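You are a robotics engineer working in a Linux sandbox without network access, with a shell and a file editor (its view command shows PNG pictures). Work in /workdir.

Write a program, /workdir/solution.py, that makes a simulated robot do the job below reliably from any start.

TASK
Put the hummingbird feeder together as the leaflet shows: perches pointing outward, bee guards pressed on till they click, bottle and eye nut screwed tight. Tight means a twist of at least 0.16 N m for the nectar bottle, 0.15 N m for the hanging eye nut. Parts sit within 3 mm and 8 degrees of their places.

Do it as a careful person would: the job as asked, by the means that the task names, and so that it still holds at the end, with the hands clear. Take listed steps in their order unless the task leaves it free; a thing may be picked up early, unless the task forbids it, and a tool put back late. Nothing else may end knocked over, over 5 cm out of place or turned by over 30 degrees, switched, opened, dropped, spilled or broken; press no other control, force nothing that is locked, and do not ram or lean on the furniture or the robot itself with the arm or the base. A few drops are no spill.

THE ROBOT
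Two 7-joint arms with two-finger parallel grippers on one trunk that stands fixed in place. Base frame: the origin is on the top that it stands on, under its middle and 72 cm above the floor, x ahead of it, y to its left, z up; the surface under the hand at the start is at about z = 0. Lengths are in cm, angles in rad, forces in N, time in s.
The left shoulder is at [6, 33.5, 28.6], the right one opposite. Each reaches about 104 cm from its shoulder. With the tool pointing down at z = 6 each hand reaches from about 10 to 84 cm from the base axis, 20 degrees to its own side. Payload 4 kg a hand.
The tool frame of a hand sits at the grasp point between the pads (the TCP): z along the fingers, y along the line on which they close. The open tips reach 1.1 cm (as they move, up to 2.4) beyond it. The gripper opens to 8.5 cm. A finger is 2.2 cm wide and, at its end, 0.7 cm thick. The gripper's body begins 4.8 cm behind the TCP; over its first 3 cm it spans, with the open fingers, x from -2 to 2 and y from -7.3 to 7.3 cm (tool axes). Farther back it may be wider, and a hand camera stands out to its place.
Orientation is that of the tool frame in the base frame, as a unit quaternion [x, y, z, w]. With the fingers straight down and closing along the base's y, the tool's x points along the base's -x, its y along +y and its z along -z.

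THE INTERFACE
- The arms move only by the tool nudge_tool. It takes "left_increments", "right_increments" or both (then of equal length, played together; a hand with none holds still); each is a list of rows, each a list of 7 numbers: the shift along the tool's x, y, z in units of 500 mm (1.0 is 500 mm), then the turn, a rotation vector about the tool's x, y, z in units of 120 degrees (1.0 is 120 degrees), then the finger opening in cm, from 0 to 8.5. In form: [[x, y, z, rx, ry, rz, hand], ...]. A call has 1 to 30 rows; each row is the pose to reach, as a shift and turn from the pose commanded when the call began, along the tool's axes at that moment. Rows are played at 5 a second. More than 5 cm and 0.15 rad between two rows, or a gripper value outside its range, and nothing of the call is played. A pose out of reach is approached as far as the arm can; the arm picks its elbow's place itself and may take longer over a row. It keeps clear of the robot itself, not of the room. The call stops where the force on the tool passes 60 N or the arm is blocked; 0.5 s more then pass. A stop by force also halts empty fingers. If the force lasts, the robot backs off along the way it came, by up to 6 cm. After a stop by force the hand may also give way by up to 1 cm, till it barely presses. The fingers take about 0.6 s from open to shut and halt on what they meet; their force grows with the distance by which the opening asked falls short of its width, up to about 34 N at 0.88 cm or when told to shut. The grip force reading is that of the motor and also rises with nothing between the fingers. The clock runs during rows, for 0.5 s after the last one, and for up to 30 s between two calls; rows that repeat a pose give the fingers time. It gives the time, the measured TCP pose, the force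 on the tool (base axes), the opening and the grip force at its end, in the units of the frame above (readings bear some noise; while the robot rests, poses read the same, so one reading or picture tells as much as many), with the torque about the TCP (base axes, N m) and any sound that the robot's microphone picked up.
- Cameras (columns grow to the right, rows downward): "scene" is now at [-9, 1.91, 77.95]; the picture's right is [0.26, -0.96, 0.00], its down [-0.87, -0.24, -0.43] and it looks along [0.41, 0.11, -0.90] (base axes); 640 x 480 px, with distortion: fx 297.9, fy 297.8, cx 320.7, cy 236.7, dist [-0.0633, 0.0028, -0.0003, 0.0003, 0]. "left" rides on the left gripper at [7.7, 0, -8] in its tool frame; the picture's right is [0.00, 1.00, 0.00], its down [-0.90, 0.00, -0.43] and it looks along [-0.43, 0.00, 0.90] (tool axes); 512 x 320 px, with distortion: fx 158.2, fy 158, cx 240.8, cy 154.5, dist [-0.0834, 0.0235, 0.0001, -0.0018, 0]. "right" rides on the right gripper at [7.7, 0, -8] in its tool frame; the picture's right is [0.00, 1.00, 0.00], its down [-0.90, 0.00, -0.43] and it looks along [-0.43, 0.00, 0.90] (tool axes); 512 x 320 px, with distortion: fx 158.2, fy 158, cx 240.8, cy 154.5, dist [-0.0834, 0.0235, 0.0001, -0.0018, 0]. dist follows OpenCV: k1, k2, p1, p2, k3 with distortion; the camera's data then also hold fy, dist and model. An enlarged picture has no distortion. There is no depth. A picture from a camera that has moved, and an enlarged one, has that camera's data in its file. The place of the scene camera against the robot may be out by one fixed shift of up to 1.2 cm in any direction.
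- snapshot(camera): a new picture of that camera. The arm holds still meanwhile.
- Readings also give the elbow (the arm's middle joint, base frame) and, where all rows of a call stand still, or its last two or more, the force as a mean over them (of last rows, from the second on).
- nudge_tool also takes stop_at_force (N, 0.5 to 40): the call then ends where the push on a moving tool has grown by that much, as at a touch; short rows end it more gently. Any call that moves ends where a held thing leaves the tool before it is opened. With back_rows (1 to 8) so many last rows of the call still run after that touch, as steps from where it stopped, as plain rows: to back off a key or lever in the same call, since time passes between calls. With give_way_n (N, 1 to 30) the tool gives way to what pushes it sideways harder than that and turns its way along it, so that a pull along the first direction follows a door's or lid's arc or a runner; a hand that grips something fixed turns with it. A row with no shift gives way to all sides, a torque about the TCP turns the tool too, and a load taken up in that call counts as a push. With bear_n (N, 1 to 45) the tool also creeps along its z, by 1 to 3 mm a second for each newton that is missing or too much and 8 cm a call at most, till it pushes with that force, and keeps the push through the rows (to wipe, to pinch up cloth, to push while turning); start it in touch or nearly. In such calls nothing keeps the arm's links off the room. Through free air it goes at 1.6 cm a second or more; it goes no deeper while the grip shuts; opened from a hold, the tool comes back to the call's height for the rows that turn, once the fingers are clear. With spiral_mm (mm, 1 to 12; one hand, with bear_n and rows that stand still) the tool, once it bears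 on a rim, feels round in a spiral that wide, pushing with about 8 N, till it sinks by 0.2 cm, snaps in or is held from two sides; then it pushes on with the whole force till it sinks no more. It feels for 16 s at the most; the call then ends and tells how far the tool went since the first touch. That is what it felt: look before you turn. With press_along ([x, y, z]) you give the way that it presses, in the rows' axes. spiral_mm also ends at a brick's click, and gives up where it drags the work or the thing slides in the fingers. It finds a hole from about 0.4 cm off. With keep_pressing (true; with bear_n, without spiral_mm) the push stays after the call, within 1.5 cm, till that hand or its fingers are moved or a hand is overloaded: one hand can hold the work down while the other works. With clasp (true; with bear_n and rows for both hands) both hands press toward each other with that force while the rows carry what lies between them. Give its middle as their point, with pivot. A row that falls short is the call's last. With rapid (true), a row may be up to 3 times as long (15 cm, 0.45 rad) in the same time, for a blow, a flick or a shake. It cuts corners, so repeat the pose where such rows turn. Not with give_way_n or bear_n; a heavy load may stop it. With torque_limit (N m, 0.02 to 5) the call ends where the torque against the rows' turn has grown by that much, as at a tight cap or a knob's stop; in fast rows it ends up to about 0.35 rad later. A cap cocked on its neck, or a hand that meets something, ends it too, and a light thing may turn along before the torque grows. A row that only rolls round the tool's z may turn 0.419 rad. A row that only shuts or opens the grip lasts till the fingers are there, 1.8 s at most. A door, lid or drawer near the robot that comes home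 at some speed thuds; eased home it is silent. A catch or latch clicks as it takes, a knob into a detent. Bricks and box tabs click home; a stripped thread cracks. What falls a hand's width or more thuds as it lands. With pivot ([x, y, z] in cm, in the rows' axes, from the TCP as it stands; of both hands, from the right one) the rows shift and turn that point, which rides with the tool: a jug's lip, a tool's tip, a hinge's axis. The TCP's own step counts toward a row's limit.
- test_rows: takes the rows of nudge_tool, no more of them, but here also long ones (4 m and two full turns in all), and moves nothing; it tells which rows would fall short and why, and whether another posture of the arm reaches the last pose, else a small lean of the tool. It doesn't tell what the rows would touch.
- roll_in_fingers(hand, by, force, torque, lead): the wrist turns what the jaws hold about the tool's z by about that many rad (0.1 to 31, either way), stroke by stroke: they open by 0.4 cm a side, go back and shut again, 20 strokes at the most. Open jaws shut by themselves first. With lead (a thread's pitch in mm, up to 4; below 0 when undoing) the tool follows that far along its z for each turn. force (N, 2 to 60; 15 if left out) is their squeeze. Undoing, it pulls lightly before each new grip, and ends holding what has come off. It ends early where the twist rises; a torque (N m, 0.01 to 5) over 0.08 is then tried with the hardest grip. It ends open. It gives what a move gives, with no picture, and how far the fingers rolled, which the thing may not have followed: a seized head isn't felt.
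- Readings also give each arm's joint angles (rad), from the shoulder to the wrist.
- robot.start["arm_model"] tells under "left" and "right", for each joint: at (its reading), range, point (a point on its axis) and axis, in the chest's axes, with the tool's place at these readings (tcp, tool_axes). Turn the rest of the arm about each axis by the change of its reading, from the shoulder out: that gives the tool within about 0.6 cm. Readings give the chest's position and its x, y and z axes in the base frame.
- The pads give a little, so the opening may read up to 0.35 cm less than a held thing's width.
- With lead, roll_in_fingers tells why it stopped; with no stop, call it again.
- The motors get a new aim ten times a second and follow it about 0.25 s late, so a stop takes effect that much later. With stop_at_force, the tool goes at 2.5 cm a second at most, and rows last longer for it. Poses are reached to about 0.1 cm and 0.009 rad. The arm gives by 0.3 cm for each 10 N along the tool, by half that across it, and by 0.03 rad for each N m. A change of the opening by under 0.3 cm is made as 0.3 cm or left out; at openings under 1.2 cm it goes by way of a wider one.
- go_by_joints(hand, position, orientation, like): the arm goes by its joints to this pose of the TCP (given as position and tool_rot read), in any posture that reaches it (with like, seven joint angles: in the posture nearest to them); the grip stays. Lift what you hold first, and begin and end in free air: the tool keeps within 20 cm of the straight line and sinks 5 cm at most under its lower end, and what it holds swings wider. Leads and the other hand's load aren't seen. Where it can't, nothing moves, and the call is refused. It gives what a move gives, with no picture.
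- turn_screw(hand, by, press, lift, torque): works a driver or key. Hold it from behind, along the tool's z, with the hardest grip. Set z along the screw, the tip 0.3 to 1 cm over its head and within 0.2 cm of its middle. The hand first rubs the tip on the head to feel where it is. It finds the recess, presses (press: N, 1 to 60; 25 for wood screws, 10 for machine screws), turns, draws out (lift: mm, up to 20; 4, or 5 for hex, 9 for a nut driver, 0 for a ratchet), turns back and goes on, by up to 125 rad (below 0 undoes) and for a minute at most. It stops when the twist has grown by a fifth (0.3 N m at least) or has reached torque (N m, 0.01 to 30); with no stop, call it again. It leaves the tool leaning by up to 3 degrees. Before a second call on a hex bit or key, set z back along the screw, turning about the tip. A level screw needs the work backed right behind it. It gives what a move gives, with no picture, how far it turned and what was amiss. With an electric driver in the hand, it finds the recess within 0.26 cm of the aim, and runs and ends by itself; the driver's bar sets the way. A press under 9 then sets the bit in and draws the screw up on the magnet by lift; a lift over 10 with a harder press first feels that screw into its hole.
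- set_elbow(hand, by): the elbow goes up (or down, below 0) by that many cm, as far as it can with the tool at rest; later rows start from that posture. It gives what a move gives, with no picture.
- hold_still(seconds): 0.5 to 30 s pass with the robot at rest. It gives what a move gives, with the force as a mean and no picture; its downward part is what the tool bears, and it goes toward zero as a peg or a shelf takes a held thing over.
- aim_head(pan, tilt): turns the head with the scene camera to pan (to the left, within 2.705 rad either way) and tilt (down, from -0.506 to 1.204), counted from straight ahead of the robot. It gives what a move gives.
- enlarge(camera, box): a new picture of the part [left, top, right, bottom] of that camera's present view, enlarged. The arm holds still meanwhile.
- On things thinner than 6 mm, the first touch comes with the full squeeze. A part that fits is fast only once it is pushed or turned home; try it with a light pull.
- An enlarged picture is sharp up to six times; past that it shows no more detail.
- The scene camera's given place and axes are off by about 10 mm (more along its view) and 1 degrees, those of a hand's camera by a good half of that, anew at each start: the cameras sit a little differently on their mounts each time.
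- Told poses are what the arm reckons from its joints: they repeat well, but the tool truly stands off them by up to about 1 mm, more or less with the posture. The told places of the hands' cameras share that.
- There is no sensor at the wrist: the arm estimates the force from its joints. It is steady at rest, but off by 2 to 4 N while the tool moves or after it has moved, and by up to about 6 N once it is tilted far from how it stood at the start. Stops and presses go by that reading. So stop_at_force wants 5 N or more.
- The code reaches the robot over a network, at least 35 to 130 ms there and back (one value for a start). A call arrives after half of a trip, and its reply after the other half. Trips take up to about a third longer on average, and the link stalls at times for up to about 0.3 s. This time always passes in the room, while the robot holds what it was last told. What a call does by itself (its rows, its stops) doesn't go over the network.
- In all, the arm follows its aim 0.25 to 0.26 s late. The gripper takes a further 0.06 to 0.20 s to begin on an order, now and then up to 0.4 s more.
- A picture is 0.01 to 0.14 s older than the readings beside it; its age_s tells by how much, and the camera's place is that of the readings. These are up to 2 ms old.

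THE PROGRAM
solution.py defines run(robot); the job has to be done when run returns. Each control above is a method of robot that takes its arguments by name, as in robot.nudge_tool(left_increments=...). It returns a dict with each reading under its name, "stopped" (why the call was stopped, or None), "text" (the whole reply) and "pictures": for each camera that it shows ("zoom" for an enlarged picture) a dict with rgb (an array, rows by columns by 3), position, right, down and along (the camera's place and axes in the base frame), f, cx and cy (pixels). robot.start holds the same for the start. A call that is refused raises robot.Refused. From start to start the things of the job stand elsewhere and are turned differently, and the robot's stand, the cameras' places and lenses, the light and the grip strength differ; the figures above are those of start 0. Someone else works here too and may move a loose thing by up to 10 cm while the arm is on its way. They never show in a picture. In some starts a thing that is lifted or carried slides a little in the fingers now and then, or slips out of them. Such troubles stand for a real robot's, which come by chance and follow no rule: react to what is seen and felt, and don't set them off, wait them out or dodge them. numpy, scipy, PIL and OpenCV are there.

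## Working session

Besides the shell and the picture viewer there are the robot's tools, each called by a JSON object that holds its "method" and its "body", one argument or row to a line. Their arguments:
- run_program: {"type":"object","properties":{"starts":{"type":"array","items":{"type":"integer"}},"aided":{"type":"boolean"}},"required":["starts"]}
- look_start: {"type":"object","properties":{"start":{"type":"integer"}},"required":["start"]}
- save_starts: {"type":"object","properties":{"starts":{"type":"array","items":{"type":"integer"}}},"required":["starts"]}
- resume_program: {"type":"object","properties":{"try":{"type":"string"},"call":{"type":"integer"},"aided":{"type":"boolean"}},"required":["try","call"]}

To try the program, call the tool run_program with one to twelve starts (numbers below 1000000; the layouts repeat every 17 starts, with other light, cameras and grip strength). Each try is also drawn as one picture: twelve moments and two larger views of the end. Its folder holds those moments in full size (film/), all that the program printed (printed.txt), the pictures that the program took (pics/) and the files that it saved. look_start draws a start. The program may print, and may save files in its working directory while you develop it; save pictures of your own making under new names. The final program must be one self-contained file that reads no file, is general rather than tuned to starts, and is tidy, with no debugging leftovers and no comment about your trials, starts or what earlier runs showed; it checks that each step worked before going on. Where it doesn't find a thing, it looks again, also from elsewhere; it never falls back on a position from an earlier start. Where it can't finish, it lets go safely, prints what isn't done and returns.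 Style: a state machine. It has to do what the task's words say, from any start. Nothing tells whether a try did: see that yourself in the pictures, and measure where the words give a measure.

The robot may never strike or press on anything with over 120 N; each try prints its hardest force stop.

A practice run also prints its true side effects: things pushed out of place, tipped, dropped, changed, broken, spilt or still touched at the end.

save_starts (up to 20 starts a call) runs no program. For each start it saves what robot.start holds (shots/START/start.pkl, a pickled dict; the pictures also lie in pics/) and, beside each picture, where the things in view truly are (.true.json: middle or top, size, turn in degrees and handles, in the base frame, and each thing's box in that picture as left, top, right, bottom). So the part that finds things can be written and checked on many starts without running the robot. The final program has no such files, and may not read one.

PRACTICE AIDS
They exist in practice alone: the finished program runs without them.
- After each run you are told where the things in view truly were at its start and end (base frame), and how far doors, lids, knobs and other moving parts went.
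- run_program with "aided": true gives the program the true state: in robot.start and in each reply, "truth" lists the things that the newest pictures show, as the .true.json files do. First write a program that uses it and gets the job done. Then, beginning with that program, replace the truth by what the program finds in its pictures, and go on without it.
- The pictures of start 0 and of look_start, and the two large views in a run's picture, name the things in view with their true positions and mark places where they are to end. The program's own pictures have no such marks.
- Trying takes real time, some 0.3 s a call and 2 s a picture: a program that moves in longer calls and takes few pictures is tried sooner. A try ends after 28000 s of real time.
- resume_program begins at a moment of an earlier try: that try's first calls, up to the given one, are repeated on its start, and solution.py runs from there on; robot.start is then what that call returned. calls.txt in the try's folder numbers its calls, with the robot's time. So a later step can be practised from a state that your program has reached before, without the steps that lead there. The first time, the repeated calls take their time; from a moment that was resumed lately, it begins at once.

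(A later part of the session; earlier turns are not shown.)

```bash
cd /workdir && for d in runs/016_start*; do echo $d $(stat -c %y $d/log.txt | cut -c12-19) $(stat -c %y $d/printed.txt | cut -c12-19) $(tail -1 $d/log.txt | cut -c1-60); done; stat -c %y tmp/src_016 | cut -c12-19; nproc
```

```text
runs/016_start63 23:37:21 23:37:21 [242] #997 t=1878 cpu=385 w=5627 end
runs/016_start64 23:43:05 23:43:05 [271] #1084 t=2130 cpu=463 w=5971 end
runs/016_start65 23:33:42 23:33:42 [218] #896 t=1765 cpu=300 w=5449 end
runs/016_start66 22:44:18 22:44:18 [132] #440 t=1156 cpu=349 w=2409 end
runs/016_start67 22:51:51 22:51:51 [220] #654 t=1434 cpu=268 w=2899 end
runs/016_start69 23:47:31 23:47:31 [253] #1038 t=2123 cpu=414 w=6280 end
runs/016_start71 23:31:51 23:31:51 [252] #1011 t=1939 cpu=397 w=5338 end
runs/016_start72 23:17:23 23:17:23 [244] #754 t=1902 cpu=721 w=4391 end
runs/016_start74 23:33:10 23:33:10 [225] #923 t=1894 cpu=398 w=5351 end
runs/016_start75 23:33:53 23:33:53 [245] #965 t=1972 cpu=407 w=5384 end
runs/016_start76 23:31:52 23:31:52 [254] #976 t=1995 cpu=418 w=5342 end
runs/016_start77 23:49:33 23:49:32 [253] #1086 t=2122 cpu=370 w=6363 end
22:01:13
2
```

```bash
cd /workdir && wc -l src/*.py && cat tmp/x6.py && cat build.py && sed -n 1,330p src/j_job.py
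```

```text
   124 src/a_frames.py
   109 src/b_solids.py
   193 src/c_parts.py
   185 src/d_kin.py
   403 src/e_vision.py
   364 src/f_finding.py
   197 src/g_robot.py
   197 src/h_world.py
   439 src/i_plan.py
   706 src/j_job.py
  2917 total
def setup(job):
    D.limit=3200; D.wall=5300; D.most=12
"""build.py [final] [extra files...] [resume RUN CP]"""
import sys,pickle,base64,zlib
from dev import source
a=sys.argv[1:]; s=source()
if 'final' not in a:
    s+=open('tmp/devtail.py').read()
    for f in a:
        if f.endswith('.py'): s+='\n'+open(f).read()
    if 'resume' in a:
        i=a.index('resume'); n,name,b=pickle.load(open(f'runs/{a[i+1]}/log.pkl','rb'))[1][int(a[i+2])]
        s+=f'\nRESUME=({n},{name!r},{base64.b64encode(zlib.compress(b))!r})\n'; print('resume at call',n,name)
compile(s,'solution.py','exec'); open('solution.py','w').write(s); print(len(s.splitlines()),'lines')


# ---------------------------------------------------------------- the job

BEARING, TIGHT = 22.0, 0.25


class Thread:
    """How a part is screwed on: its thread's pitch and length, and where and how wide the fingers take it."""

    def __init__(self, pitch, length, tips, width, opening):
        self.lead, self.travel = pitch / (2 * PI), 2 * PI * length / pitch
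        self.width, self.opening = width, opening
        self.grasp = shift(0, 0, tips + tip_reach(width)) @ pointing(PI / 2)


class Step:
    """A step of the leaflet: the parts' seats in the basin's frame, and how the parts go in.

    entry: how far above its seat a part meets the feeder.
    lean: how far the tool may lean there, in degrees.
    rest: how far above its seat it stands before it is pressed or screwed home.
    aside: how far beside the seat it is held at first, so as not to hide that from the camera.
    """

    def __init__(self, kind, circle, height, entry, lean, rest=0.0, thread=None, aside=0.0):
        self.kind, self.entry, self.lean = kind, entry, lean * DEG
        self.rest, self.thread, self.aside = rest, thread, aside
        self.seats = [turn(Z * k * FIFTH) @ shift(circle, 0, height) for k in range(kind.count)]


STEPS = (Step(COVER, 0, 2.0, 2.1, 52),
         Step(FLOWER, TUBE_CIRCLE, 2.4, 1.7, 42, aside=1.1),
         Step(GUARD, TUBE_CIRCLE, 3.35, 0.85, 52, 0.2),
         Step(PERCH, SOCKET_CIRCLE, 1.8, 1.2, 40),
         Step(BOTTLE, 0, 2.0, 1.39, 62, 0.9, Thread(0.3, 0.9, 10.9, 5.55, 7.6)),
         Step(MOAT, 0, 15.2, 3.15, 45),
         Step(NUT, 0, 17.3, 1.15, 12, 0.92, Thread(0.15, 0.92, 1.7, 0.47, 3.8)))
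SEATS = [(step, k) for step in STEPS for k in range(step.kind.count)]


class Job:
    """The state machine. Each state is a method that returns the next one, or None at the end."""

    def __init__(self, robot):
        self.body = Body(robot)
        self.world = World(self.body.trunk)
        self.pilot = Pilot(self.body, self.world)
        self.todo, self.doubted = list(SEATS), set()
        self.part = self.plan = self.overview = None
        self.errand = self.fast = self.ready = self.inspected = False
        self.count, self.troubles = collections.Counter(), 0
        self.looks = collections.defaultdict(list)
        self.turned, self.idle = 0.0, []

    def run(self, state):
        while state:
            try:
                state = state()
            except (Trouble, ValueError, IndexError, cv2.error) as trouble:
                print("Trouble:", trouble)
                self.troubles += 1
                state = self.recover if self.troubles < 30 else self.give_up if self.troubles < 33 else None

    def tried(self, what):
        """Counts a try, and tells how many there were since the last part went home."""
        self.count[what] += 1
        return self.count[what]

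    @property
    def step(self):
        return self.todo[0][0]

    def seats(self):
        """The empty seats of the present step, in the base frame; they head the list."""
        return [self.world.basin.pose @ step.seats[k] for step, k in self.todo if step is self.step]

    def entry_of(self, pose):
        """The entry of the list that stands for the seat nearest to a pose."""
        return self.todo[norm((self.seats() - pose)[:, :3, 3]).argmin()]

    def seat_goal(self):
        """The empty seats as a goal; those that may not be empty after all come last."""
        seats, twins = self.seats(), self.step.kind.twins
        costs = [2.0 * (entry in self.doubted) for entry in self.todo[:len(seats)] for _ in twins]
        return Goal([seat @ twin for seat in seats for twin in twins], self.step, costs)

    def seat_near(self, pose):
        return self.step.kind.twin_near(min(self.seats(), key=lambda seat: gap(seat, pose)[0]), pose)

    def arms_for(self, *points):
        """The arms, the one that works more easily at the points first."""
        def strain(arm):
            distances = np.array([norm((point - arm.chain.shoulder)[:2]) for point in points])
            return np.sum(np.maximum(np.abs(distances - 49) - 19, 0)) + 0.05 * distances.sum() + 3 * arm.parked

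        return sorted(self.body.arms, key=strain)

    def face(self, point, arms, earlier=(), besides=()):
        """Takes the first of the arms that can do so to a view of a point, and returns it."""
        for arm in arms:
            if self.pilot.face(arm, point, earlier, besides):
                return arm
        raise Trouble(f"no camera gets a view of {point.round()}")

    def looks_at(self, point):
        """The camera poses from which a place was looked at before."""
        return self.looks[tuple(np.rint(point[:2] / 8))]

    def sight_feeder(self, arm):
        """Makes sure of the feeder's pose, looking from elsewhere if need be; tells whether the arm stayed put."""
        basin, others, earlier = self.world.basin, [arm.load] if arm.load else [], []
        if self.world.track_feeder(arm.photograph(basin.middle, 11), others):
            return True
        while not self.world.find_feeder(arm.photograph(basin.middle, 30), others):
            earlier.append(arm.pose @ arm.mount)
            if len(earlier) > 4:
                raise Trouble("the feeder is not to be found")
            self.face(basin.middle + 12 * Z, [arm], earlier, self.world.feeder)
        return not earlier

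    # ------------------------------------------------------------ getting to know the table

    def survey(self):
        """Finds the table, the leaflet, the basin and other large things with the scene camera."""
        for arm in self.body.arms:
            self.pilot.park(arm)
        view = self.overview = self.body.overview(0.3 * np.sin(2 * self.troubles))
        table = find_table(view)
        leaflet = table and find_leaflet(view, table)
        if not leaflet:
            raise Trouble("the table or the leaflet is not in view")
        spots = grid(table.middle, 76, 0.7)
        basin = find_basin(view, spots[on_table(table, spots, 6)], [leaflet])
        if not basin or basin.score < 0.3:
            raise Trouble("the basin is not in view")
        self.world.feeder, self.world.things = [basin], []
        self.world.set_table(table, leaflet, [arm.chain.shoulder for arm in self.body.arms])
        self.world.observe(view, (COVER, BOTTLE, RACK, STAND, MOAT))
        for thing in self.world.all_but():
            thing.doubt = 3.0
        self.pilot.choose_homes()
        return self.calibrate

    def calibrate(self):
        """Learns how each hand's camera truly sits, from views of the basin."""
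        basin, marks = self.world.basin, {thing: thing.middle for thing in self.world.all_but()}
        for arm in self.arms_for(basin.middle)[::-1]:
            views, poses, arm.eye = [], [], Eye()
            for _ in range(4):
                self.face(basin.middle, [arm], [view.pose for view in views], [basin])
                self.body.rest()
                views.append(arm.photograph(basin.middle, 12.5))
                poses.append(sight_basin(views[-1], basin))
                basin.pose = shift(*poses[-1][:2, 3], 0) @ turn(Z * heading(poses[-1]))
            if not calibrate_eye(arm.eye, views, poses, basin):
                raise Trouble("the views of the basin do not agree")
            arm.grip(0)
            self.body.rest()
            refine_eye(arm.eye, views, basin, arm.photograph(arm.pose[:3, 3], 4), arm.pose)
            arm.grip(OPEN)
        basin.doubt = 0.1
        for thing in [thing for thing in self.world.things if thing.kind in (COVER, RACK, STAND, MOAT)]:
            if thing.doubt > 1:
                arm = self.face(thing.middle, self.arms_for(thing.middle), besides=[thing])
                self.world.observe(arm.photograph(thing.middle, max(thing.solid.radius + 3, 11)), (COVER, BOTTLE, RACK, STAND, MOAT))
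        pairs = [(self.overview.project(mark), thing.middle) for thing, mark in marks.items()
                 if thing.doubt < 1 and thing in self.world.all_but()]
        aim_eye(self.overview, *map(np.array, zip(*pairs)))
        return self.take_stock

    def take_stock(self):
        """Finds the loose parts in the scene camera's view, now that the hands have shown how it sits."""
        view, self.overview = self.overview, None
        table = find_table(view)
        leaflet = find_leaflet(view, table) or self.world.of(LEAFLET)[0]
        self.world.set_table(table, leaflet, [arm.chain.shoulder for arm in self.body.arms])
        self.pilot.choose_homes()
        leaflet.doubt, self.ready = 1.0, True
        self.world.things = [thing for thing in self.world.things if thing.doubt < 2 or thing.kind in FURNITURE]
        self.world.observe(view)
        cells = grid(table.middle, 76, 4)
        self.world.cells = cells[on_table(table, cells, 2)] + 0.5 * Z
        self.world.visits = 0.5 * self.world.in_sight(view, self.world.cells)
        return self.choose

    # ------------------------------------------------------------ one part after the other

    def choose(self):
        """Picks the next part to work on, or looks for one."""
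        if not self.todo:
            return self.finish if self.inspected else self.inspect
        if self.tried("choice") > 45 or self.body.reading["time"] > 4500:
            return self.give_up
        if self.count["choice"] % 4 == 2 and any(step is self.step for step, _ in self.doubted):
            return self.recheck
        known = self.world.of(self.step.kind)
        if not known or self.count["choice"] % 3 and all(part.failures > 1 for part in known):
            return self.resurvey if self.tried("search") % 12 == 4 else self.search
        self.part = min(known, key=lambda part: 15 * part.failures + 0.2 * norm(part.middle - self.world.basin.middle)
                        + 4 * self.arms_for(part.middle, self.world.basin.middle)[0].parked - 10 * (part is self.part))
        self.errand = False
        return self.look

    def resurvey(self):
        """Has another look over the whole table."""
        for arm in self.body.arms:
            self.pilot.park(arm)
        self.world.observe(self.body.overview(0.4 * np.sin(2 * self.tried("survey") - 2)))
        return self.choose

    def search(self):
        """Looks for a missing part: at patches of its colour first, then wherever the hands have looked least."""
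        world, kind = self.world, self.step.kind
        hints = [(len(self.looks_at(spot)), -k) for k, (hinted, spot) in enumerate(world.hints) if hinted.colour == kind.colour]
        if hints and (min(hints)[0] < 2 or self.count["search"] % 2):
            spot, radius = world.hints.pop(-min(hints)[1])[1], 9
        else:
            closeness = np.exp(-(cdist(world.cells, world.cells) / 9) ** 2)
            spot, radius = world.cells[np.argmax(closeness @ 0.1 ** world.visits)], 13
            world.visits[norm(world.cells - spot) < 7] += 0.3
        self.look_about(spot, radius, self.arms_for(spot), self.looks_at(spot))
        return self.choose

    def look_about(self, point, radius, arms, earlier, besides=()):
        """Brings what is known about a place up to date; returns the arm that looked."""
        arm = self.face(point, arms, earlier, besides)
        self.body.rest()
        if norm((point - self.world.basin.middle)[:2]) < 13:
            self.world.find_feeder(arm.photograph(self.world.basin.middle, 14))
        view = arm.photograph(point, radius)
        self.looks_at(point).append(view.pose)
        self.world.observe(view)
        return arm

    def look(self):
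        """Has a close look at the part and its neighbours, from two sides if its pose is in doubt."""
        part, world, size = self.part, self.world, self.part.solid.radius
        part.doubt, earlier = max(part.doubt, 0.4), self.looks_at(part.middle)
        arm = self.look_about(part.middle, max(10, size + 4), self.arms_for(part.middle, world.basin.middle),
                              earlier if part.failures or len(earlier) > 1 else (), [part])
        if part not in world.things:
            return self.choose
        if size < 4:
            first, others = arm.photograph(part.middle, size + 2), neighbours(world.all_but(part), part.middle, 12)
            found = recognise(first, part.kind, part.middle, 0.5, others, [part.pose], 5)
            if found.score > 0.8 * GOOD and (part.kind is PERCH or found.score < 0.65 or not lies_flat(found)):
                self.face(found.middle, [arm], [first.pose], [part])
                self.body.rest()
                second = arm.photograph(found.middle, size + 3)
                found = best_of_both(first, second, found, others)
            if found.score < GOOD:
                part.failures += 1
                if part.failures > 2 or world.shows(first, part):
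                    world.things.remove(part)
                    world.hints.append((part.kind, part.middle))
                return self.choose
            part.pose = part.kind.lowered(found.pose, max(found.cloud[:, 2].min(), -0.03))
            part.score, part.doubt = found.score, 0.15
        home = not self.errand and gap(self.seat_near(part.pose), part.pose)[0] < self.step.rest + 0.4
        return self.recheck if home and self.tried("home") < 3 else self.make_plan

    def make_plan(self):
        """Plans to take the part to its seat; failing that, to clear the way or to lay it down more handily."""
        part, pilot, goal = self.part, self.pilot, self.seat_goal()
        arms = self.arms_for(part.middle, self.world.basin.middle)[::-1 if part.failures % 3 == 2 else 1]

        def seat(skip=()):
            return None if self.errand else next(filter(None, (pilot.transfer(arm, part, goal, skip) for arm in arms)), None)

        if part.failures >= (2 if self.world.is_aboard(part) else 5) and self.can_sweep(part) and self.tried("stuck") % 2:
            return self.sweep
        blockers = self.world.riders(part) or ([] if self.errand else self.squatters(part))
        for attempt in (seat, functools.partial(pilot.set_aside, arms, part)):
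            if not blockers:
                self.plan = attempt()
                if self.plan:
                    return self.pick
                bold = attempt(self.world.loose)
                blockers = pilot.in_the_way(bold, part) if bold else []
        if not blockers or min(thing.failures for thing in blockers) > 1:
            self.plan = pilot.set_aside(arms, part, rough=True)
            if self.plan:
                return self.pick
        part.failures += 1
        if not blockers or self.tried("errand") > 15:
            return self.sweep if part.failures > 1 and self.can_sweep(part) else self.choose
        self.part = min(blockers, key=lambda thing: thing.failures)
        self.errand = self.part.kind is not self.step.kind
        return self.look

    def can_sweep(self, part):
        """Whether a part lies loose, rather than in a socket or on a peg."""
        seats = np.array([self.world.basin.pose @ step.seats[k] for step, k in SEATS if step.kind is part.kind])
        standing = part.kind in (PERCH, BOTTLE) and part.pose[2, 2] > 0.96
        return not standing and norm((seats - part.pose)[:, :2, 3]).min() > 0.7

    def sweep(self):
        """Pushes a part that cannot be gripped where it lies into the open, with the finger tips."""
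        part, strokes = self.part, list(itertools.islice(self.pilot.sweeps(self.part), 6))
        if not strokes:
            part.failures += 1
            return self.choose
        tools = [tool for tool, _ in strokes]
        arm, tool = self.pilot.stand_over(self.arms_for(part.middle), tools, 0, [part], 4)
        way = next(way for start, way in strokes if start is tool)
        arm.line(shift(Z * 1.5) @ tool)
        if not arm.line(tool, 0.2, stop_at_force=7)["stopped"]:
            arm.line(shift(way * SWEEP) @ tool, 0.3, stop_at_force=9)
        arm.line(shift(Z * BACK - 0.3 * way) @ arm.pose)
        arm.grip(OPEN)
        spot = part.middle * (1, 1, 0) + way * SWEEP + Z
        self.world.things.remove(part)
        self.world.hints += [(part.kind, part.middle), (part.kind, spot)]
        self.look_about(spot, 14, [arm, arm.other], ())
        return self.choose

    def squatters(self, part):
        """The loose things that lie on the empty seats, unless the part is one of them."""
        seats = [Thing(self.step.kind, seat) for seat in self.seats()]
        found = [thing for thing in self.world.loose
                 if thing.failures < 3 and any(seat.distance(thing.cloud[::5], 0.3).min() < 0.15 for seat in seats)]
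        return [] if part in found else found

    def pick(self):
        """Goes to the part, makes sure that it is still there, grips it and lifts it."""
        part, plan, arm = self.part, self.plan, self.plan.arm
        arm.grip(plan.pick.opening)
        self.pilot.go(arm, plan.pick.backed)
        self.body.rest()
```

```bash
cd /workdir && sed -n 330,710p src/j_job.py
```

```text
        self.body.rest()
        planned = part.pose
        there = self.world.track(arm.photograph(part.middle, part.solid.radius + 1), part)
        if not there or np.greater(gap(planned, part.kind.twin_near(part.pose, planned)), (0.45, 0.2)).any():
            part.failures += 1
            return self.choose if self.tried("pick") > 20 else self.make_plan if there else self.look
        part.pose = part.kind.twin_near(part.pose, planned)
        tool = part.pose @ plan.grasp
        tips = moved_balls(tool, finger_balls(plan.width))
        tool = shift(Z * max(0.0, part.cloud[:, 2].min() + 0.1 - (tips[:, 2] - tips[:, 3]).min())) @ tool
        arm.line(tool @ shift(0, 0, -2.5))
        if arm.line(tool, 0.3, stop_at_force=9)["stopped"] or gap(arm.pose, tool)[0] > 0.3:
            arm.line(tool @ shift(0, 0, -BACK))
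            raise Trouble(f"the fingers did not get to the {part.kind.name}")
        arm.grip(0)
        share = 0.6 if self.world.is_aboard(part) else 0.0 if plan.rough else 1.0 if plan.goal.step else 0.6
        if not max(0.15, min(share * plan.width, plan.width - 0.55)) < arm.width < plan.width + 0.4:
            arm.grip(plan.pick.opening)
            arm.line(tool @ shift(0, 0, -BACK))
            raise Trouble(f"the grip on the {part.kind.name} is not as planned")
        self.world.things.remove(part)
        arm.take(part, inverse(arm.pose) @ part.pose)
        self.count["replan"] = 0
        self.looks_at(part.middle).clear()
        arm.line(shift(Z * LIFT) @ arm.pose)
        return self.carry

    def carry(self):
        """Takes the part to where it hovers near its goal, and checks the grip on it and the goal."""
        part, plan, arm = self.part, self.plan, self.plan.arm
        arm.check_load()
        self.pilot.go(arm, plan.place.raised)
        self.body.rest()
        arm.check_load()
        view = arm.photograph(carry(arm.pose @ arm.hold, part.solid.middle), part.solid.radius + 1)
        seen = arm.measure_load(view, self.world.all_but())
        if not plan.goal.step:
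            return self.set_down
        if not seen or part.score < SURE and part.kind not in SEE_THROUGH and self.tried("unsure") < 2:
            self.count["replan"] += 3
            return self.replan
        stayed = self.sight_feeder(arm)
        change = gap(self.seat_near(plan.end) @ inverse(arm.hold), plan.place.tool)
        return self.insert if stayed and np.less(change, (0.7, 0.17)).all() else self.replan

    def replan(self):
        """Plans anew where to take the held part: to a seat if that is still the aim, else to a clear spot."""
        part, plan, arm = self.part, self.plan, self.plan.arm
        part.pose, grasp = plan.pick.tool @ arm.hold, inverse(arm.hold)
        seats = [self.seat_goal()] if self.tried("replan") < 4 and plan.goal.step else []
        for goal in itertools.chain(seats, self.pilot.resting_places(arm, part)):
            place = self.pilot.placing(arm, part.kind, grasp, plan.width, goal, (), arm.q)
            if place and self.pilot.route(arm, arm.q, place.raised, arm.width, arm.cargo):
                self.plan = Plan(arm, grasp, plan.width, goal, plan.pick, place)
                return self.carry
        raise Trouble(f"there is no place for the {part.kind.name}")

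    def set_down(self):
        """Lowers the part onto the table and lets go."""
        part, plan, arm = self.part, self.plan, self.plan.arm
        tool = part.kind.lowered(plan.end) @ inverse(arm.hold)
        if (gap(tool, plan.place.tool)[1] > 0.2
                or self.world.clearance(moved_balls(tool, hand_balls(arm.width)), self.body.trunk) < -0.05):
            tool = plan.place.tool
        hand = moved_balls(tool, hand_balls(arm.width))
        height = min(carry(tool @ arm.hold, part.solid.points)[:, 2].min(), (hand[:, 2] - hand[:, 3]).min())
        if not arm.line(shift(Z * (1.5 - height)) @ tool, 0.5, stop_at_force=12)["stopped"]:
            arm.line(shift(Z * (-0.02 - height)) @ tool, 0.2, stop_at_force=7)
        arm.release(plan.place.opening)
        part.pose, part.doubt, part.failures = part.kind.at_rest(part.pose)[0], 1.0, 0
        self.world.things.append(part)
        return self.choose

    def aim(self, seat):
        """Measures the held part and the opening below it in one picture; returns the tool's pose for the seat."""
        part, arm, world = self.part, self.plan.arm, self.world
        self.body.rest()
        mouth = seat[:3, 3] + Z * (self.step.entry - 0.5)
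        view = arm.photograph(mouth + Z * 1.5, min(part.solid.radius + 2.5, 8))
        before = arm.hold
        if (not arm.measure_load(view, world.all_but())
                or np.greater(gap(part.kind.twin_near(arm.hold, before), before), (0.7, 0.17)).any()):
            raise Trouble(f"the {part.kind.name} has moved in the fingers")
        if part.kind is not COVER:
            motion, score, _ = world.refit_feeder(view.focused(mouth, 2.8), [part], 0.4, SLIDING)
            if score > 0.4:
                seat = motion @ seat
        return seat @ inverse(arm.hold)

    def insert(self):
        """Puts the part on its seat and lets go, aiming anew if it does not get there."""
        part, plan, arm, step = self.part, self.plan, self.plan.arm, self.step
        seat, clicks = self.seat_near(plan.end), self.body.clicks
        self.turned, self.idle = 0.0, []
        for spiral in (3, 4, 5):
            tool = seat @ inverse(arm.hold)
            arm.line(shift(Z * (step.entry + 2.5) - step.aside * unit(tool[:3, 0] * (1, 1, 0))) @ tool)
            if self.start_thread(seat) if part.kind is NUT else self.lower(seat, spiral):
                arm.release(plan.place.opening)
                clicked = part.kind is GUARD and self.body.clicks > clicks
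                self.fast = not step.rest
                spin = heading(inverse(seat) @ part.pose) if step.thread else 0.0
                part.pose, part.doubt = seat @ shift(Z * step.rest) @ turn(Z * spin), 0.1
                self.world.feeder.append(part)
                return self.tick if clicked else self.verify
            arm.line(shift(Z * (step.entry + 1)) @ arm.pose, 0.7)
            arm.check_load()
            self.world.track_feeder(arm.photograph(self.world.basin.middle, 11), [part])
            seat = self.seat_near(seat)
        self.count["replan"] += 3
        self.doubted.add(self.entry_of(seat))
        raise Trouble(f"the {part.kind.name} does not go onto its seat")

    def lower(self, seat, spiral):
        """Lowers the held part, feeling for the opening if it catches; tells whether it went in."""
        arm, step, clicks = self.plan.arm, self.step, self.body.clicks
        tool = self.aim(seat)
        if step.thread:
            tool = self.gauge(tool)
        caught = tool[2, 3] + min(step.rest + 0.4, (step.rest + step.entry) / 2)
        arm.line(shift(Z * (step.entry + 0.6)) @ tool, 1.0)
        arm.check_load()
        arm.line(shift(Z * (step.rest - 0.4)) @ tool, 0.15, stop_at_force=7)
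        arm.check_load()
        if arm.pose[2, 3] > caught:
            arm.bear(9, spiral_mm=spiral)
            arm.ease()
        return arm.pose[2, 3] < caught or self.body.clicks > clicks

    def gauge(self, tool):
        """Touches the rim of the basin's neck with the bottle; returns the tool's pose, corrected in height."""
        arm, entry = self.plan.arm, self.step.entry
        beside = shift(0.75 * unit(tool[:3, 1] * (1, 1, 0))) @ tool
        arm.line(shift(Z * (entry + 0.7)) @ beside, 1.0)
        arm.line(shift(Z * (entry - 0.8)) @ beside, 0.15, stop_at_force=7)
        tool = shift(Z * (arm.pose[2, 3] - tool[2, 3] - entry)) @ tool
        arm.line(shift(Z * 0.5) @ arm.pose, 1.0)
        return tool

    def start_thread(self, seat):
        """Sets the held nut on its stud and turns it; tells whether the thread drew it down."""
        arm, step = self.plan.arm, self.step
        back, ahead = self.pilot.leeway(arm, arm.q, seat[:3, 3], arm.width, ())
        run_up = min(max(4.5 - ahead, 0), back - 0.6)
        arm.glide(arm.orbit(seat[:3, 3], -run_up))
        tool = self.aim(seat @ turn(Z * run_up))
        arm.line(shift(Z * (step.entry + 0.5)) @ tool, 1.0)
        arm.line(shift(Z * (step.rest - 0.5)) @ tool, 0.15, stop_at_force=7)
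        arm.check_load()
        arm.bear(9)
        start, axis = arm.pose, (arm.pose @ arm.hold)[:3, 3]
        for _ in range(2):
            arm.bear(9, arm.orbit(axis, min(ahead + run_up, 4.5) / 2))
        self.turned = arm.rolled_since(start)
        caught = start[2, 3] - arm.pose[2, 3] > 0.4 * step.thread.lead * self.turned
        arm.ease()
        if not caught:
            arm.glide(arm.orbit(axis, -self.turned - 0.6))
            arm.line(shift(Z * 1.2) @ arm.pose, 0.3)
            arm.glide(arm.orbit(axis, run_up + 0.6))
        return caught

    def verify(self):
        """Checks in a picture that the part is on its seat, and goes on to fasten it if it needs that."""
        part = self.part
        if self.unconfirmed([part], 3):
            part.doubt = 0.45
            return self.reject
        askew = gap(self.seat_near(part.pose), part.pose)[1] > 6.5 * DEG
        if part.kind is FLOWER and askew and self.tried("askew") < 3:
            return self.reject
        return self.tick if self.fast else self.screw if self.step.thread else self.press

    def tick(self):
        """Strikes the part's seat off the list."""
        part, entry = self.part, self.entry_of(self.part.pose)
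        part.pose = frame(part.pose[:3, :3], self.seat_near(part.pose)[:3, 3])
        self.todo.remove(entry)
        self.doubted.discard(entry)
        self.count.clear()
        self.part = None
        return self.choose

    def unconfirmed(self, parts, views):
        """Those of the feeder's parts that no picture shows on their seats, from here or from other sides."""
        arm, earlier = min(self.body.arms, key=lambda arm: arm.parked), []
        while parts and len(earlier) < views:
            if earlier or arm.parked:
                arm = self.face(parts[0].middle, [arm, arm.other], earlier, parts[:1])
            self.body.rest()
            self.sight_feeder(arm)
            earlier.append(arm.pose @ arm.mount)
            parts = [part for part in parts if not self.is_seated(arm, part)]
        return parts

    def is_seated(self, arm, part):
        """Whether a picture shows a part of the feeder where it should be; notes how a flower is turned there."""
        view = arm.photograph(part.middle, part.solid.radius + 1.5)
        trial, others = Thing(part.kind, part.pose), self.world.all_but(part)
        view = view.around(part.middle, part.solid.radius + 1, 60 / part.solid.radius + 10)
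        slide(view, trial, 0.3, others)
        if part.kind is FLOWER:
            best_spin(view, trial, others, 0.1)
        fit([trial.expect(SNUG)], [view], reaches_for(view, trial, 0.2), others)
        found = part.kind.twin_near(trial.pose, part.pose)
        coloured = part.kind is not GUARD or filled(view, trial, others) > 0.35
        seated = (trial.score > 0.4 and trial.seen > 0.25 and coloured
                  and gap(found, part.pose)[0] < 0.4 and angle(found[:3, 2], Z) < 9 * DEG)
        if seated and part.kind is FLOWER:
            part.pose = part.pose @ turn(Z * heading(inverse(part.pose) @ found))
        return seated

    def reject(self):
        """Counts a part that is not properly on its seat among the loose ones again."""
        part = self.part
        self.doubted.add(self.entry_of(part.pose))
        self.world.feeder.remove(part)
        self.world.things.append(part)
        self.world.hints.append((part.kind, part.middle))
        part.failures += 1
        return self.look if part.doubt > 0.3 else self.make_plan

    def recheck(self):
        """Looks whether a seat that counts as empty has its part after all, or something else on it."""
        world, step, middle = self.world, self.step, self.world.basin.middle
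        arm = self.face(middle, self.arms_for(middle), self.looks_at(middle), world.feeder)
        self.looks_at(middle).append(arm.pose @ arm.mount)
        self.body.rest()
        self.sight_feeder(arm)
        for seat in self.seats():
            part = Thing(step.kind, seat @ shift(Z * step.rest))
            if self.is_seated(arm, part):
                world.things = [thing for thing in world.things if not clashes(thing, [part])]
                world.feeder.append(part)
                self.part, self.fast = part, not step.rest
                return self.verify
        world.observe(arm.photograph(world.basin.middle, 11))
        return self.choose

    def press(self):
        """Pushes a bee guard home with the shut finger tips; if it does not click, once more and harder."""
        part, clicks, again = self.part, self.body.clicks, self.tried("press") > 1
        top = shift(part.pose[:3, 3] + Z * (part.solid.high[2] + tip_reach(0)))
        tools = [top @ pointing(k * PI / 4) for k in range(8)]
        arm, tool = self.pilot.stand_over(self.arms_for(part.middle), tools, 0, [part], 4)
        self.body.rest()
        before = part.middle
        self.world.track_feeder(arm.photograph(self.world.basin.middle, 11))
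        tool = shift(part.middle - before) @ tool
        arm.line(shift(Z * 0.6) @ tool, 1.0)
        arm.bear(38 if again else 28, [arm.pose] * 12)
        arm.line(shift(Z * BACK) @ tool)
        arm.grip(3)
        self.fast = again
        return self.tick if self.body.clicks > clicks else self.verify

    def screw(self):
        """Turns the part by half turns until it is tight."""
        part, thread, before = self.part, self.step.thread, self.part.pose
        tools = [part.pose @ twin @ thread.grasp for twin in part.kind.twins]
        arm, tool = self.pilot.stand_over(self.arms_for(part.middle), tools, thread.opening, [part], 8, PI + 0.3)
        self.body.rest()
        if self.tried("stand") % 3 and not (self.sight_feeder(arm) and gap(before, part.pose)[0] < 1.5):
            return self.screw
        blocked = arm.line(part.pose @ inverse(before) @ tool, 0.5, stop_at_force=9)["stopped"]
        back, ahead = self.pilot.leeway(arm, arm.q, part.pose[:3, 3], thread.opening, [part])
        span = (ahead - back + PI) / 2
        for _ in range(0 if blocked else int(max(thread.travel - self.turned, 0) / PI) + 5):
            arm.opening = thread.opening
            if span < 0.5:
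                arm.glide([arm.pose] + [shift(Z * 1.5) @ pose for pose in (arm.pose, *arm.roll(-PI, 0.25))])
                span += PI
            else:
                arm.grip(thread.opening)
            arm.line(shift(Z * (part.pose @ thread.grasp - arm.pose)[2, 3]) @ arm.pose, 0.8)
            arm.grip(0)
            if abs(arm.width - thread.width) > 0.4:
                break
            span -= self.stroke(arm, span)
            if self.fast:
                break
        arm.grip(thread.opening)
        arm.line(shift(Z * 8) @ arm.pose)
        if not self.fast:
            self.turned = min(self.turned, thread.travel / 2)
            raise Trouble(f"the {part.kind.name} could not be screwed tight")
        self.body.rest()
        self.sight_feeder(arm)
        return self.tick

    def stroke(self, arm, span):
        """Turns the gripped part clockwise by up to `span`, bearing down so that the feeder stays; returns the angle."""
        part, thread = self.part, self.step.thread
        arm.bear(BEARING)
        start, done, tight = arm.pose, 0.0, False
        self.idle.append(arm.twist)
        for _ in range(10):
            free = thread.travel - 1.4 - self.turned - done
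            poses = arm.roll(min(span - done, free), 0.25) if free > 0.3 else arm.roll(min(span - done, 0.5), 0.1)
            if arm.bear(BEARING, poses, torque_limit=0.3)["stopped"] or arm.twist > np.mean(self.idle) + TIGHT:
                tight = self.measure_twist(arm) > TIGHT
            done = arm.rolled_since(start)
            if tight or span - done < 0.3:
                break
        jammed = tight and self.turned + done < thread.travel - PI and self.tried("jam") < 3
        if jammed:
            arm.bear(BEARING, arm.roll(-done, 0.2))
            done = 0.0
        arm.ease()
        self.turned, self.fast = self.turned + done, tight and not jammed
        height = self.seats()[0][2, 3] + thread.lead * max(thread.travel - self.turned, 0)
        part.pose = shift(Z * (height - part.pose[2, 3])) @ part.pose @ turn(-Z * done)
        return done

    def measure_twist(self, arm):
        """The twist that the gripped part holds against a little further turning."""
        twists = []
        arm.bear(BEARING)
        for by in (0.1, 0.04, 0.04):
            arm.bear(BEARING, arm.roll(by, 0.05))
            twists.append(arm.twist)
        return np.mean(twists) - np.mean(self.idle)

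    def inspect(self):
        """Looks the finished feeder over, and puts back on the list what is no longer on its seat."""
        world, self.inspected = self.world, True
        missing = self.unconfirmed([part for part in world.feeder if part.kind in (GUARD, PERCH)], 6)
        self.todo = [(step, k) for step, k in SEATS for part in missing
                     if part.kind is step.kind and gap(world.basin.pose @ step.seats[k], part.pose)[0] < 1]
        self.doubted = set(self.todo)
        world.feeder = [part for part in world.feeder if part not in missing]
        return self.choose

    def recover(self):
        """After trouble: gets the arms clear, and goes on from how things stand."""
        for arm in self.body.arms:
            if arm.lost_load:
                lost, arm.load = arm.load, None
                spot = carry(arm.pose @ arm.hold, lost.solid.middle) * (1, 1, 0) + Z
                self.world.hints.append((lost.kind, spot))
                arm.grip(arm.held_width + 1)
                arm.line(shift(Z * 4) @ arm.pose, stop_at_force=10)
                self.look_about(spot, 14, [arm, arm.other], ())
                return self.choose
            if not arm.load and not arm.opening:
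                arm.grip(arm.width + 2)
            if self.pilot.room(arm, arm.q[None], arm.width, arm.cargo, other=arm.other.q)[0] < 0:
                arm.line(shift(Z * 4) @ arm.pose, 0.7, stop_at_force=10)
        if not self.ready:
            return self.survey
        if any(arm.load for arm in self.body.arms):
            return self.replan
        if self.part in self.world.feeder:
            return self.tick if self.fast and self.step.thread else self.verify
        if self.part:
            self.part.failures += 1
        return self.choose

    def finish(self):
        for arm in self.body.arms:
            self.pilot.park(arm)

    def give_up(self):
        """Lets go safely, gets the hands out of the way and tells what is not done."""
        for arm in self.body.arms:
            with contextlib.suppress(Trouble):
                if arm.load:
                    drop = carry(arm.pose @ arm.hold, arm.load.solid.points)[:, 2].min()
                    arm.line(shift(-Z * drop) @ arm.pose, 0.5, stop_at_force=7)
                    arm.release(min(arm.width + 1.5, OPEN))
                self.pilot.park(arm)
        print("Not done:", ", ".join(step.kind.name for step, _ in self.todo))


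def run(robot):
    job = Job(robot)
    job.run(job.survey)
```

```bash
cd /workdir && cat tmp/devtail.py; cat ed.py; cat st.sh; cat sh.sh; cat tmp/t5.py
```

```text
# ================================================================ DEV HARNESS
import time, pickle, io, sys, traceback, base64, zlib
np.set_printoptions(precision=2,suppress=True,linewidth=200)
KINDS={k.name:k for k in (*BY_SIZE,BASIN,LEAFLET,TABLE)}
class Pk(pickle.Pickler):
    def persistent_id(s,o):
        if isinstance(o,Kind): return ('kind',o.name)
        if isinstance(o,Step): return ('step',o.kind.name)
        if isinstance(o,Solid):
            for k in KINDS.values():
                if k.solid is o: return ('solid',k.name)
        if isinstance(o,(Spy,View)): return ('none',0)
        if isinstance(o,type) and o.__name__ in ('Job','Body','Arm','World','Pilot','Thing','Eye','Chain','Plan','Goal','Visit'): return ('cls',o.__name__)
class Up(pickle.Unpickler):
    def persistent_load(s,p):
        t,n=p
        return {'kind':lambda:KINDS[n],'solid':lambda:KINDS[n].solid,'step':lambda:[x for x in STEPS if x.kind.name==n][0],'none':lambda:None,'cls':lambda:globals()[n]}[t]()
def dumps(job):
    job.body.reading={k:v for k,v in job.body.reading.items() if k not in('pictures','arm_model','truth')}
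    f=io.BytesIO(); Pk(f).dump(job); return f.getvalue()
def loads(b):
    j=Up(io.BytesIO(b)).load()
    for k,v in dict(doubted=None,inspected=False,turned=0.,idle=[]).items(): j.__dict__.setdefault(k,v)
    j.pilot.__dict__.setdefault('misses',0); j.world.trunk=j.body.trunk
    if not isinstance(j.doubted,set):
        for a in j.body.arms: a.home=PARK
        if j.world.table: j.pilot.choose_homes()
        j.doubted=set(); j.todo=[(st,int(np.argmin([norm((s-x)[:3,3]) for x in st.seats]))) for st,s in j.todo]
        if j.plan: j.plan.rough=False
    return j
class D: t0=time.time(); job=None; pending=[]; out=None; n=0; log=[]; cps=[]; draw=True
def say(*a):
    print(*[f'{x:.2f}' if isinstance(x,(float,np.floating)) else x for x in a],file=D.out); D.out.flush()
def overlay(view,things):
    im=view.rgb[:,:,::-1].clip(0,255).astype(np.uint8).copy()
    for b in things:
        if view.local(b.middle)[2]<2 or not view.shows(view.project(b.middle),-b.solid.radius*view.scale(b.middle)): continue
        o=Outline(view,b,[c for c in things if c is not b],500)
        if not len(o.points): continue
        px=o.locate()[1]
        for (x,y),r in zip(np.rint(px).astype(int),o.rim): im[y,x]=(255,0,255) if r else (255,120,0)
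        cv2.putText(im,f'{b.kind.name.split()[-1][:2]}{b.score*100:.0f}',tuple(np.clip(px.max(0),10,view.size-[35,3]).astype(int).tolist()),0,.38,(255,0,0),1)
    return im
def flush():
    while D.pending and D.draw:
        n,v=D.pending.pop(0); j=D.job
        try:
            im=overlay(v,j.world.all_but()+[a.load for a in j.body.arms if a.load]+([j.world.table] if j.world.table and not v.screens else []))
            cv2.putText(im,f'{n} {D.state}',(2,12),0,.4,(0,255,255),1); cv2.imwrite(f'v{n:04d}.jpg',im)
        except Exception as e: say('overlay',repr(e))
class Spy:
    def __init__(s,robot): s._r=robot; s.start=robot.start; s.Refused=robot.Refused
    def __getattr__(s,name):
        def f(**k):
            flush()
            try: r=getattr(s._r,name)(**k)
            except s.Refused as e:
                say('  REFUSED',name,str(e)[:300]); D.log.append((D.n,name,k,str(e))); raise
            D.n+=1
            D.log.append((D.n,name,k,{a:({c:{x:y for x,y in p.items() if x!='rgb'} for c,p in b.items()} if a=='pictures' else b) for a,b in r.items() if a!='truth'}))
            extra={a:b for a,b in r.items() if not a.startswith(('left_','right_','left j','right j','chest','head','stopped in','hardest','stops so')) and a not in('time','text','pictures','stopped','truth')}
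            if name!='enlarge' and (r['stopped'] or extra): say('  ',D.n,name,(r['stopped'] or '')[:110],str(extra)[:400] if extra else '')
            return r
        return f
def after(cls,name,fn):
    old=getattr(cls,name)
    def new(*a,**k):
        t=time.process_time(); r=old(*a,**k); fn(r,time.process_time()-t,*a,**k); return r
    setattr(cls,name,new)
def p6(T): return np.r_[T[:3,3],rotvec(T[:3,:3])/DEG]
def att(T): return f'{T[:3,3]} tilt {np.arccos(np.clip(T[2,2],-1,1))/DEG:.0f}'
after(Arm,'photograph',lambda r,t,*a:D.pending.append((D.n,r)))
after(Body,'overview',lambda r,t,*a:D.pending.append((D.n,r)))
after(Pilot,'transfer',lambda r,t,s,arm,part,goal,skip=(),rough=None:say('   transfer',arm.name,'seat' if goal.step else 'aside',len(skip),'ROUGH' if rough else '',t,
      r and f'lean {angle(r.pick.tool[:3,2],-Z)/DEG:.0f}>{angle(r.place.tool[:3,2],-Z)/DEG:.0f} w {r.width} open {r.pick.opening:.1f} {r.place.opening:.1f} to {att(r.end)}'))
def wrapd(cls,name,get,label):
    old=getattr(cls,name)
    def new(*a,**k):
        A=get(*a).copy(); r=old(*a,**k); B=get(*a); say('  ',D.n,name,r,label(A,B,*a)); return r
    setattr(cls,name,new)
dl=lambda A,B:np.r_[B[:3,3]-A[:3,3],rotvec(B[:3,:3]@A[:3,:3].T)/DEG]
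wrapd(World,'track',lambda s,v,t,*a:t.pose,lambda A,B,s,v,t,*a:f'{dl(A,B)} z {t.cloud[:,2].min():.2f} s {t.score:.2f}')
after(World,'refit_feeder',lambda r,t,*a:setattr(D,'rf',r[1:]))
wrapd(World,'track_feeder',lambda s,*a:s.basin.pose,lambda A,B,s,*a:f'{dl(A,B)} s {np.array(D.rf)}')
after(World,'refit_feeder',lambda r,t,s,v,o,reach,spread:spread is SLIDING and say('    local',carry(r[0],v.focus[0])-v.focus[0],r[1],r[2]))
def rd(arm,tag):
    say('    ',D.n,tag,'p',arm.pose[:3,3],'q7',arm.q[6],'F',arm.read('contact_force'),'T',np.array2string(arm.read('ft_torque'),precision=3),'w',arm.read('grip_width'))
def dz(arm):
    j=D.job
    if arm.load and j.plan.goal.step and D.state=='insert': return (arm.pose@arm.hold)[:3,3]-j.seat_near(j.plan.end)[:3,3]
_bear=Arm.bear
def bear(s,force,poses=(),**k):
    a=dz(s); r=_bear(s,force,poses,**k)
    if 'spiral_mm' in k: say('    spiral',a,'->',dz(s))
    return r
Arm.bear=bear
_rel=Arm.release
def release(s,o):
    if dz(s) is not None: say('    release at',dz(s))
    _rel(s,o)
Arm.release=release
_fit=fit
def fit(things,*a,**k):
    _fit(things,*a,**k); D.lastfit=things[0]
after(Job,'is_seated',lambda r,t,s,arm,part:say('  ',D.n,'seated',r,dl(part.pose,part.kind.twin_near(D.lastfit.pose,part.pose)),'s',D.lastfit.score,'seen',D.lastfit.seen))
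wrapd(Arm,'measure_load',lambda s,*a:s.hold,lambda A,B,s,*a:f'{dl(A,B)} s {s.load.score:.2f} w {s.read("grip_width")} y {carry(B,s.load.solid.middle)[1]:.2f}')
after(Job,'stroke',lambda r,t,s,arm,span:say('    ',D.n,f'stroke {r:.2f}/{span:.2f} turned {s.turned:.1f} z {s.part.pose[2,3]:.2f} tcp {arm.pose[:3,3]} q7 {arm.q[6]:.2f} idle {s.idle[-1]:.2f} w {arm.width}',s.fast))
after(Job,'measure_twist',lambda r,t,s,arm:say('    ',D.n,'twist',r))
after(Job,'gauge',lambda r,t,s,tool:say('    gauge',r[2,3]-tool[2,3]))
after(Job,'start_thread',lambda r,t,s,seat:say('    thread',r,s.turned,dz(s.plan.arm),[round(c[3][s.plan.arm.name+'_position'][2],2) for c in D.log[-5:]]))
wrapd(World,'find_feeder',lambda s,*a:s.basin.pose,lambda A,B,s,*a:f'{dl(A,B)}')
def state_line(j,name):
    flush(); D.state=name
    D.cps.append((D.n,name,dumps(j)))
    p=j.part
    say(f'[{len(D.cps)-1}] #{D.n} t={j.body.reading["time"]:.0f} cpu={time.process_time():.0f} w={time.time()-D.t0:.0f} {name}',f'{p.kind.name} {att(p.pose)} s {p.score:.2f}' if p and name in('look','make_plan') else '')
def save():
    pickle.dump((D.log,D.cps),open('log.pkl','wb'))
def devrun(j,state):
    while state:
        state_line(j,state.__name__)
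        if state.__name__=='choose': save()
        try: state=state()
        except (Trouble, ValueError, IndexError, cv2.error) as e:
            say('TROUBLE',e if isinstance(e,Trouble) else traceback.format_exc()); print('Trouble:',str(e)[:90])
            j.troubles+=1
            state=j.recover if j.troubles<getattr(D,"most",8) else j.give_up
        if j.body.reading['time']>getattr(D,'limit',2600) or time.time()-D.t0>getattr(D,'wall',4500): say('LIMIT'); print('LIMIT'); break
        if hasattr(D,'stop') and state and D.stop(j,state.__name__): break
    state_line(j,'end')
RESUME=None
def setup(job): pass
def run(robot):
    D.out=open('log.txt','w'); spy=Spy(robot)
    try:
        if RESUME:
            D.n,name,b=RESUME; job=D.job=loads(zlib.decompress(base64.b64decode(b))); job.body.robot=spy; job.body.reading.update(robot.start)
        else:
            job=D.job=Job(spy); name='survey'
        setup(job); devrun(job,getattr(job,name))
    except Exception:
        say(traceback.format_exc()); print(traceback.format_exc()[-600:])
    save()
def sub(f,a,b,n=1):
    import glob
    f=glob.glob(f'/workdir/src/{f}_*.py')[0] if len(f)==1 else f
    s=open(f).read(); assert s.count(a)>=1,(f,a); open(f,'w').write(s.replace(a,b,n))
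def between(f,a,b,new):
    import glob
    f=glob.glob(f'/workdir/src/{f}_*.py')[0] if len(f)==1 else f
    s=open(f).read(); i=s.index(a); j=s.index(b,i+1) if b else len(s); open(f,'w').write(s[:i]+new+s[j:])
#!/bin/bash
grep '^\[\|TROUBLE' runs/$1/log.txt | grep -v 'choose\|tick\|carry\|pick\|insert\|verify\|recover' | sed 's/ w=[0-9]*//; s/; the commanded.*//' | awk '{ if ($5=="search"||$5=="recheck"||$5=="resurvey") {printf "%s%s ", $1,substr($5,1,5); nl=1} else { if(nl) print ""; nl=0; print } }' | cut -c1-${2:-200}
#!/bin/bash
# sh.sh RUN fromCP toCP
awk -v a=$2 -v b=$3 '/^\[/{k=substr($1,2,length($1)-2)+0} k>=a&&k<=b' runs/$1/log.txt | grep -v 'None$' | grep -v 'track_feeder True' | grep -v '\] .* \(choose\|tick\) $' | sed 's/; the commanded pose.*//; s/the force on the tool changed by as much as was asked/force/; s/ w=[0-9]*//' | cut -c1-${4:-140}
# dry run of the new states against a kinematic fake robot
exec(open('off.py').read())
class Fake:
    class Refused(Exception): pass
    def __init__(s,job): s.job=job; s.turn=0; s.tight=None
    def nudge_tool(s,**k):
        name='left' if 'left_increments' in k else 'right'; arm=s.job.body.arms[HANDS.index(name)]
        rows=np.array(k[name+'_increments']); P=arm.pose; q=arm.q
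        assert len(rows)<=30
        poses=[P@frame(turn(r[3:6]*2*PI/3)[:3,:3],r[:3]*50) for r in rows]
        for a,b in zip([P]+poses,poses):
            d,t=gap(a,b); assert d<5 and (t<.15 or (d<1e-3 and t<.419 and angle(a[:3,2],b[:3,2])<1e-3)),(d,t)
        q=arm.chain.follow(q,poses)[0][-1]; T=poses[-1]; w=rows[-1,6] or s.w
        tz=0
        if 'bear_n' in k:
            d=sum(heading(inverse(a)@b) for a,b in zip([P]+poses,poses)); s.turn+=d; T=shift(-Z*s.lead*d*(s.turn<s.tight))@T; tz=.5*(s.turn>s.tight and d>0.01)
        return {name+'_joint angles':q,name+'_position':T[:3,3],name+'_tool_rot':Rotation.from_matrix(T[:3,:3]).as_quat(),name+'_grip_width':w,name+'_ft_torque':[0,0,tz],'stopped':None}
    def go_by_joints(s,hand,position,orientation,like): return {hand+'_joint angles':like,hand+'_position':position,hand+'_tool_rot':orientation,'stopped':None}
    def hold_still(s,seconds): return {'stopped':None}
Job.sight_feeder=lambda s,a:True
Job.is_seated=lambda s,a,p:True
Job.aim=lambda s,seat:seat@inverse(s.plan.arm.hold)
R=Run('014_start4')
for k,w,lead,tight in ((23,5.55,.0477,18.5),(45,.47,.024,38.5)):
    k=[i for i,c in enumerate(R.cps) if c[1]=='insert'][1 if w>1 else 3]
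    job=D.job=R.cp(k); f=job.body.robot=Fake(job); f.w,f.lead,f.tight=w,lead,tight; D.state='insert'; job.todo=[(st,se) for st,se in SEATS if st.kind is job.part.kind]; job.inspected=True; job.doubted=set()
    D.log=[(0,0,0,{'left_position':[0,0,0],'right_position':[0,0,0]})]*5
    st=job.insert
    while st.__name__!='finish':
        print(st.__name__); st=st()
```

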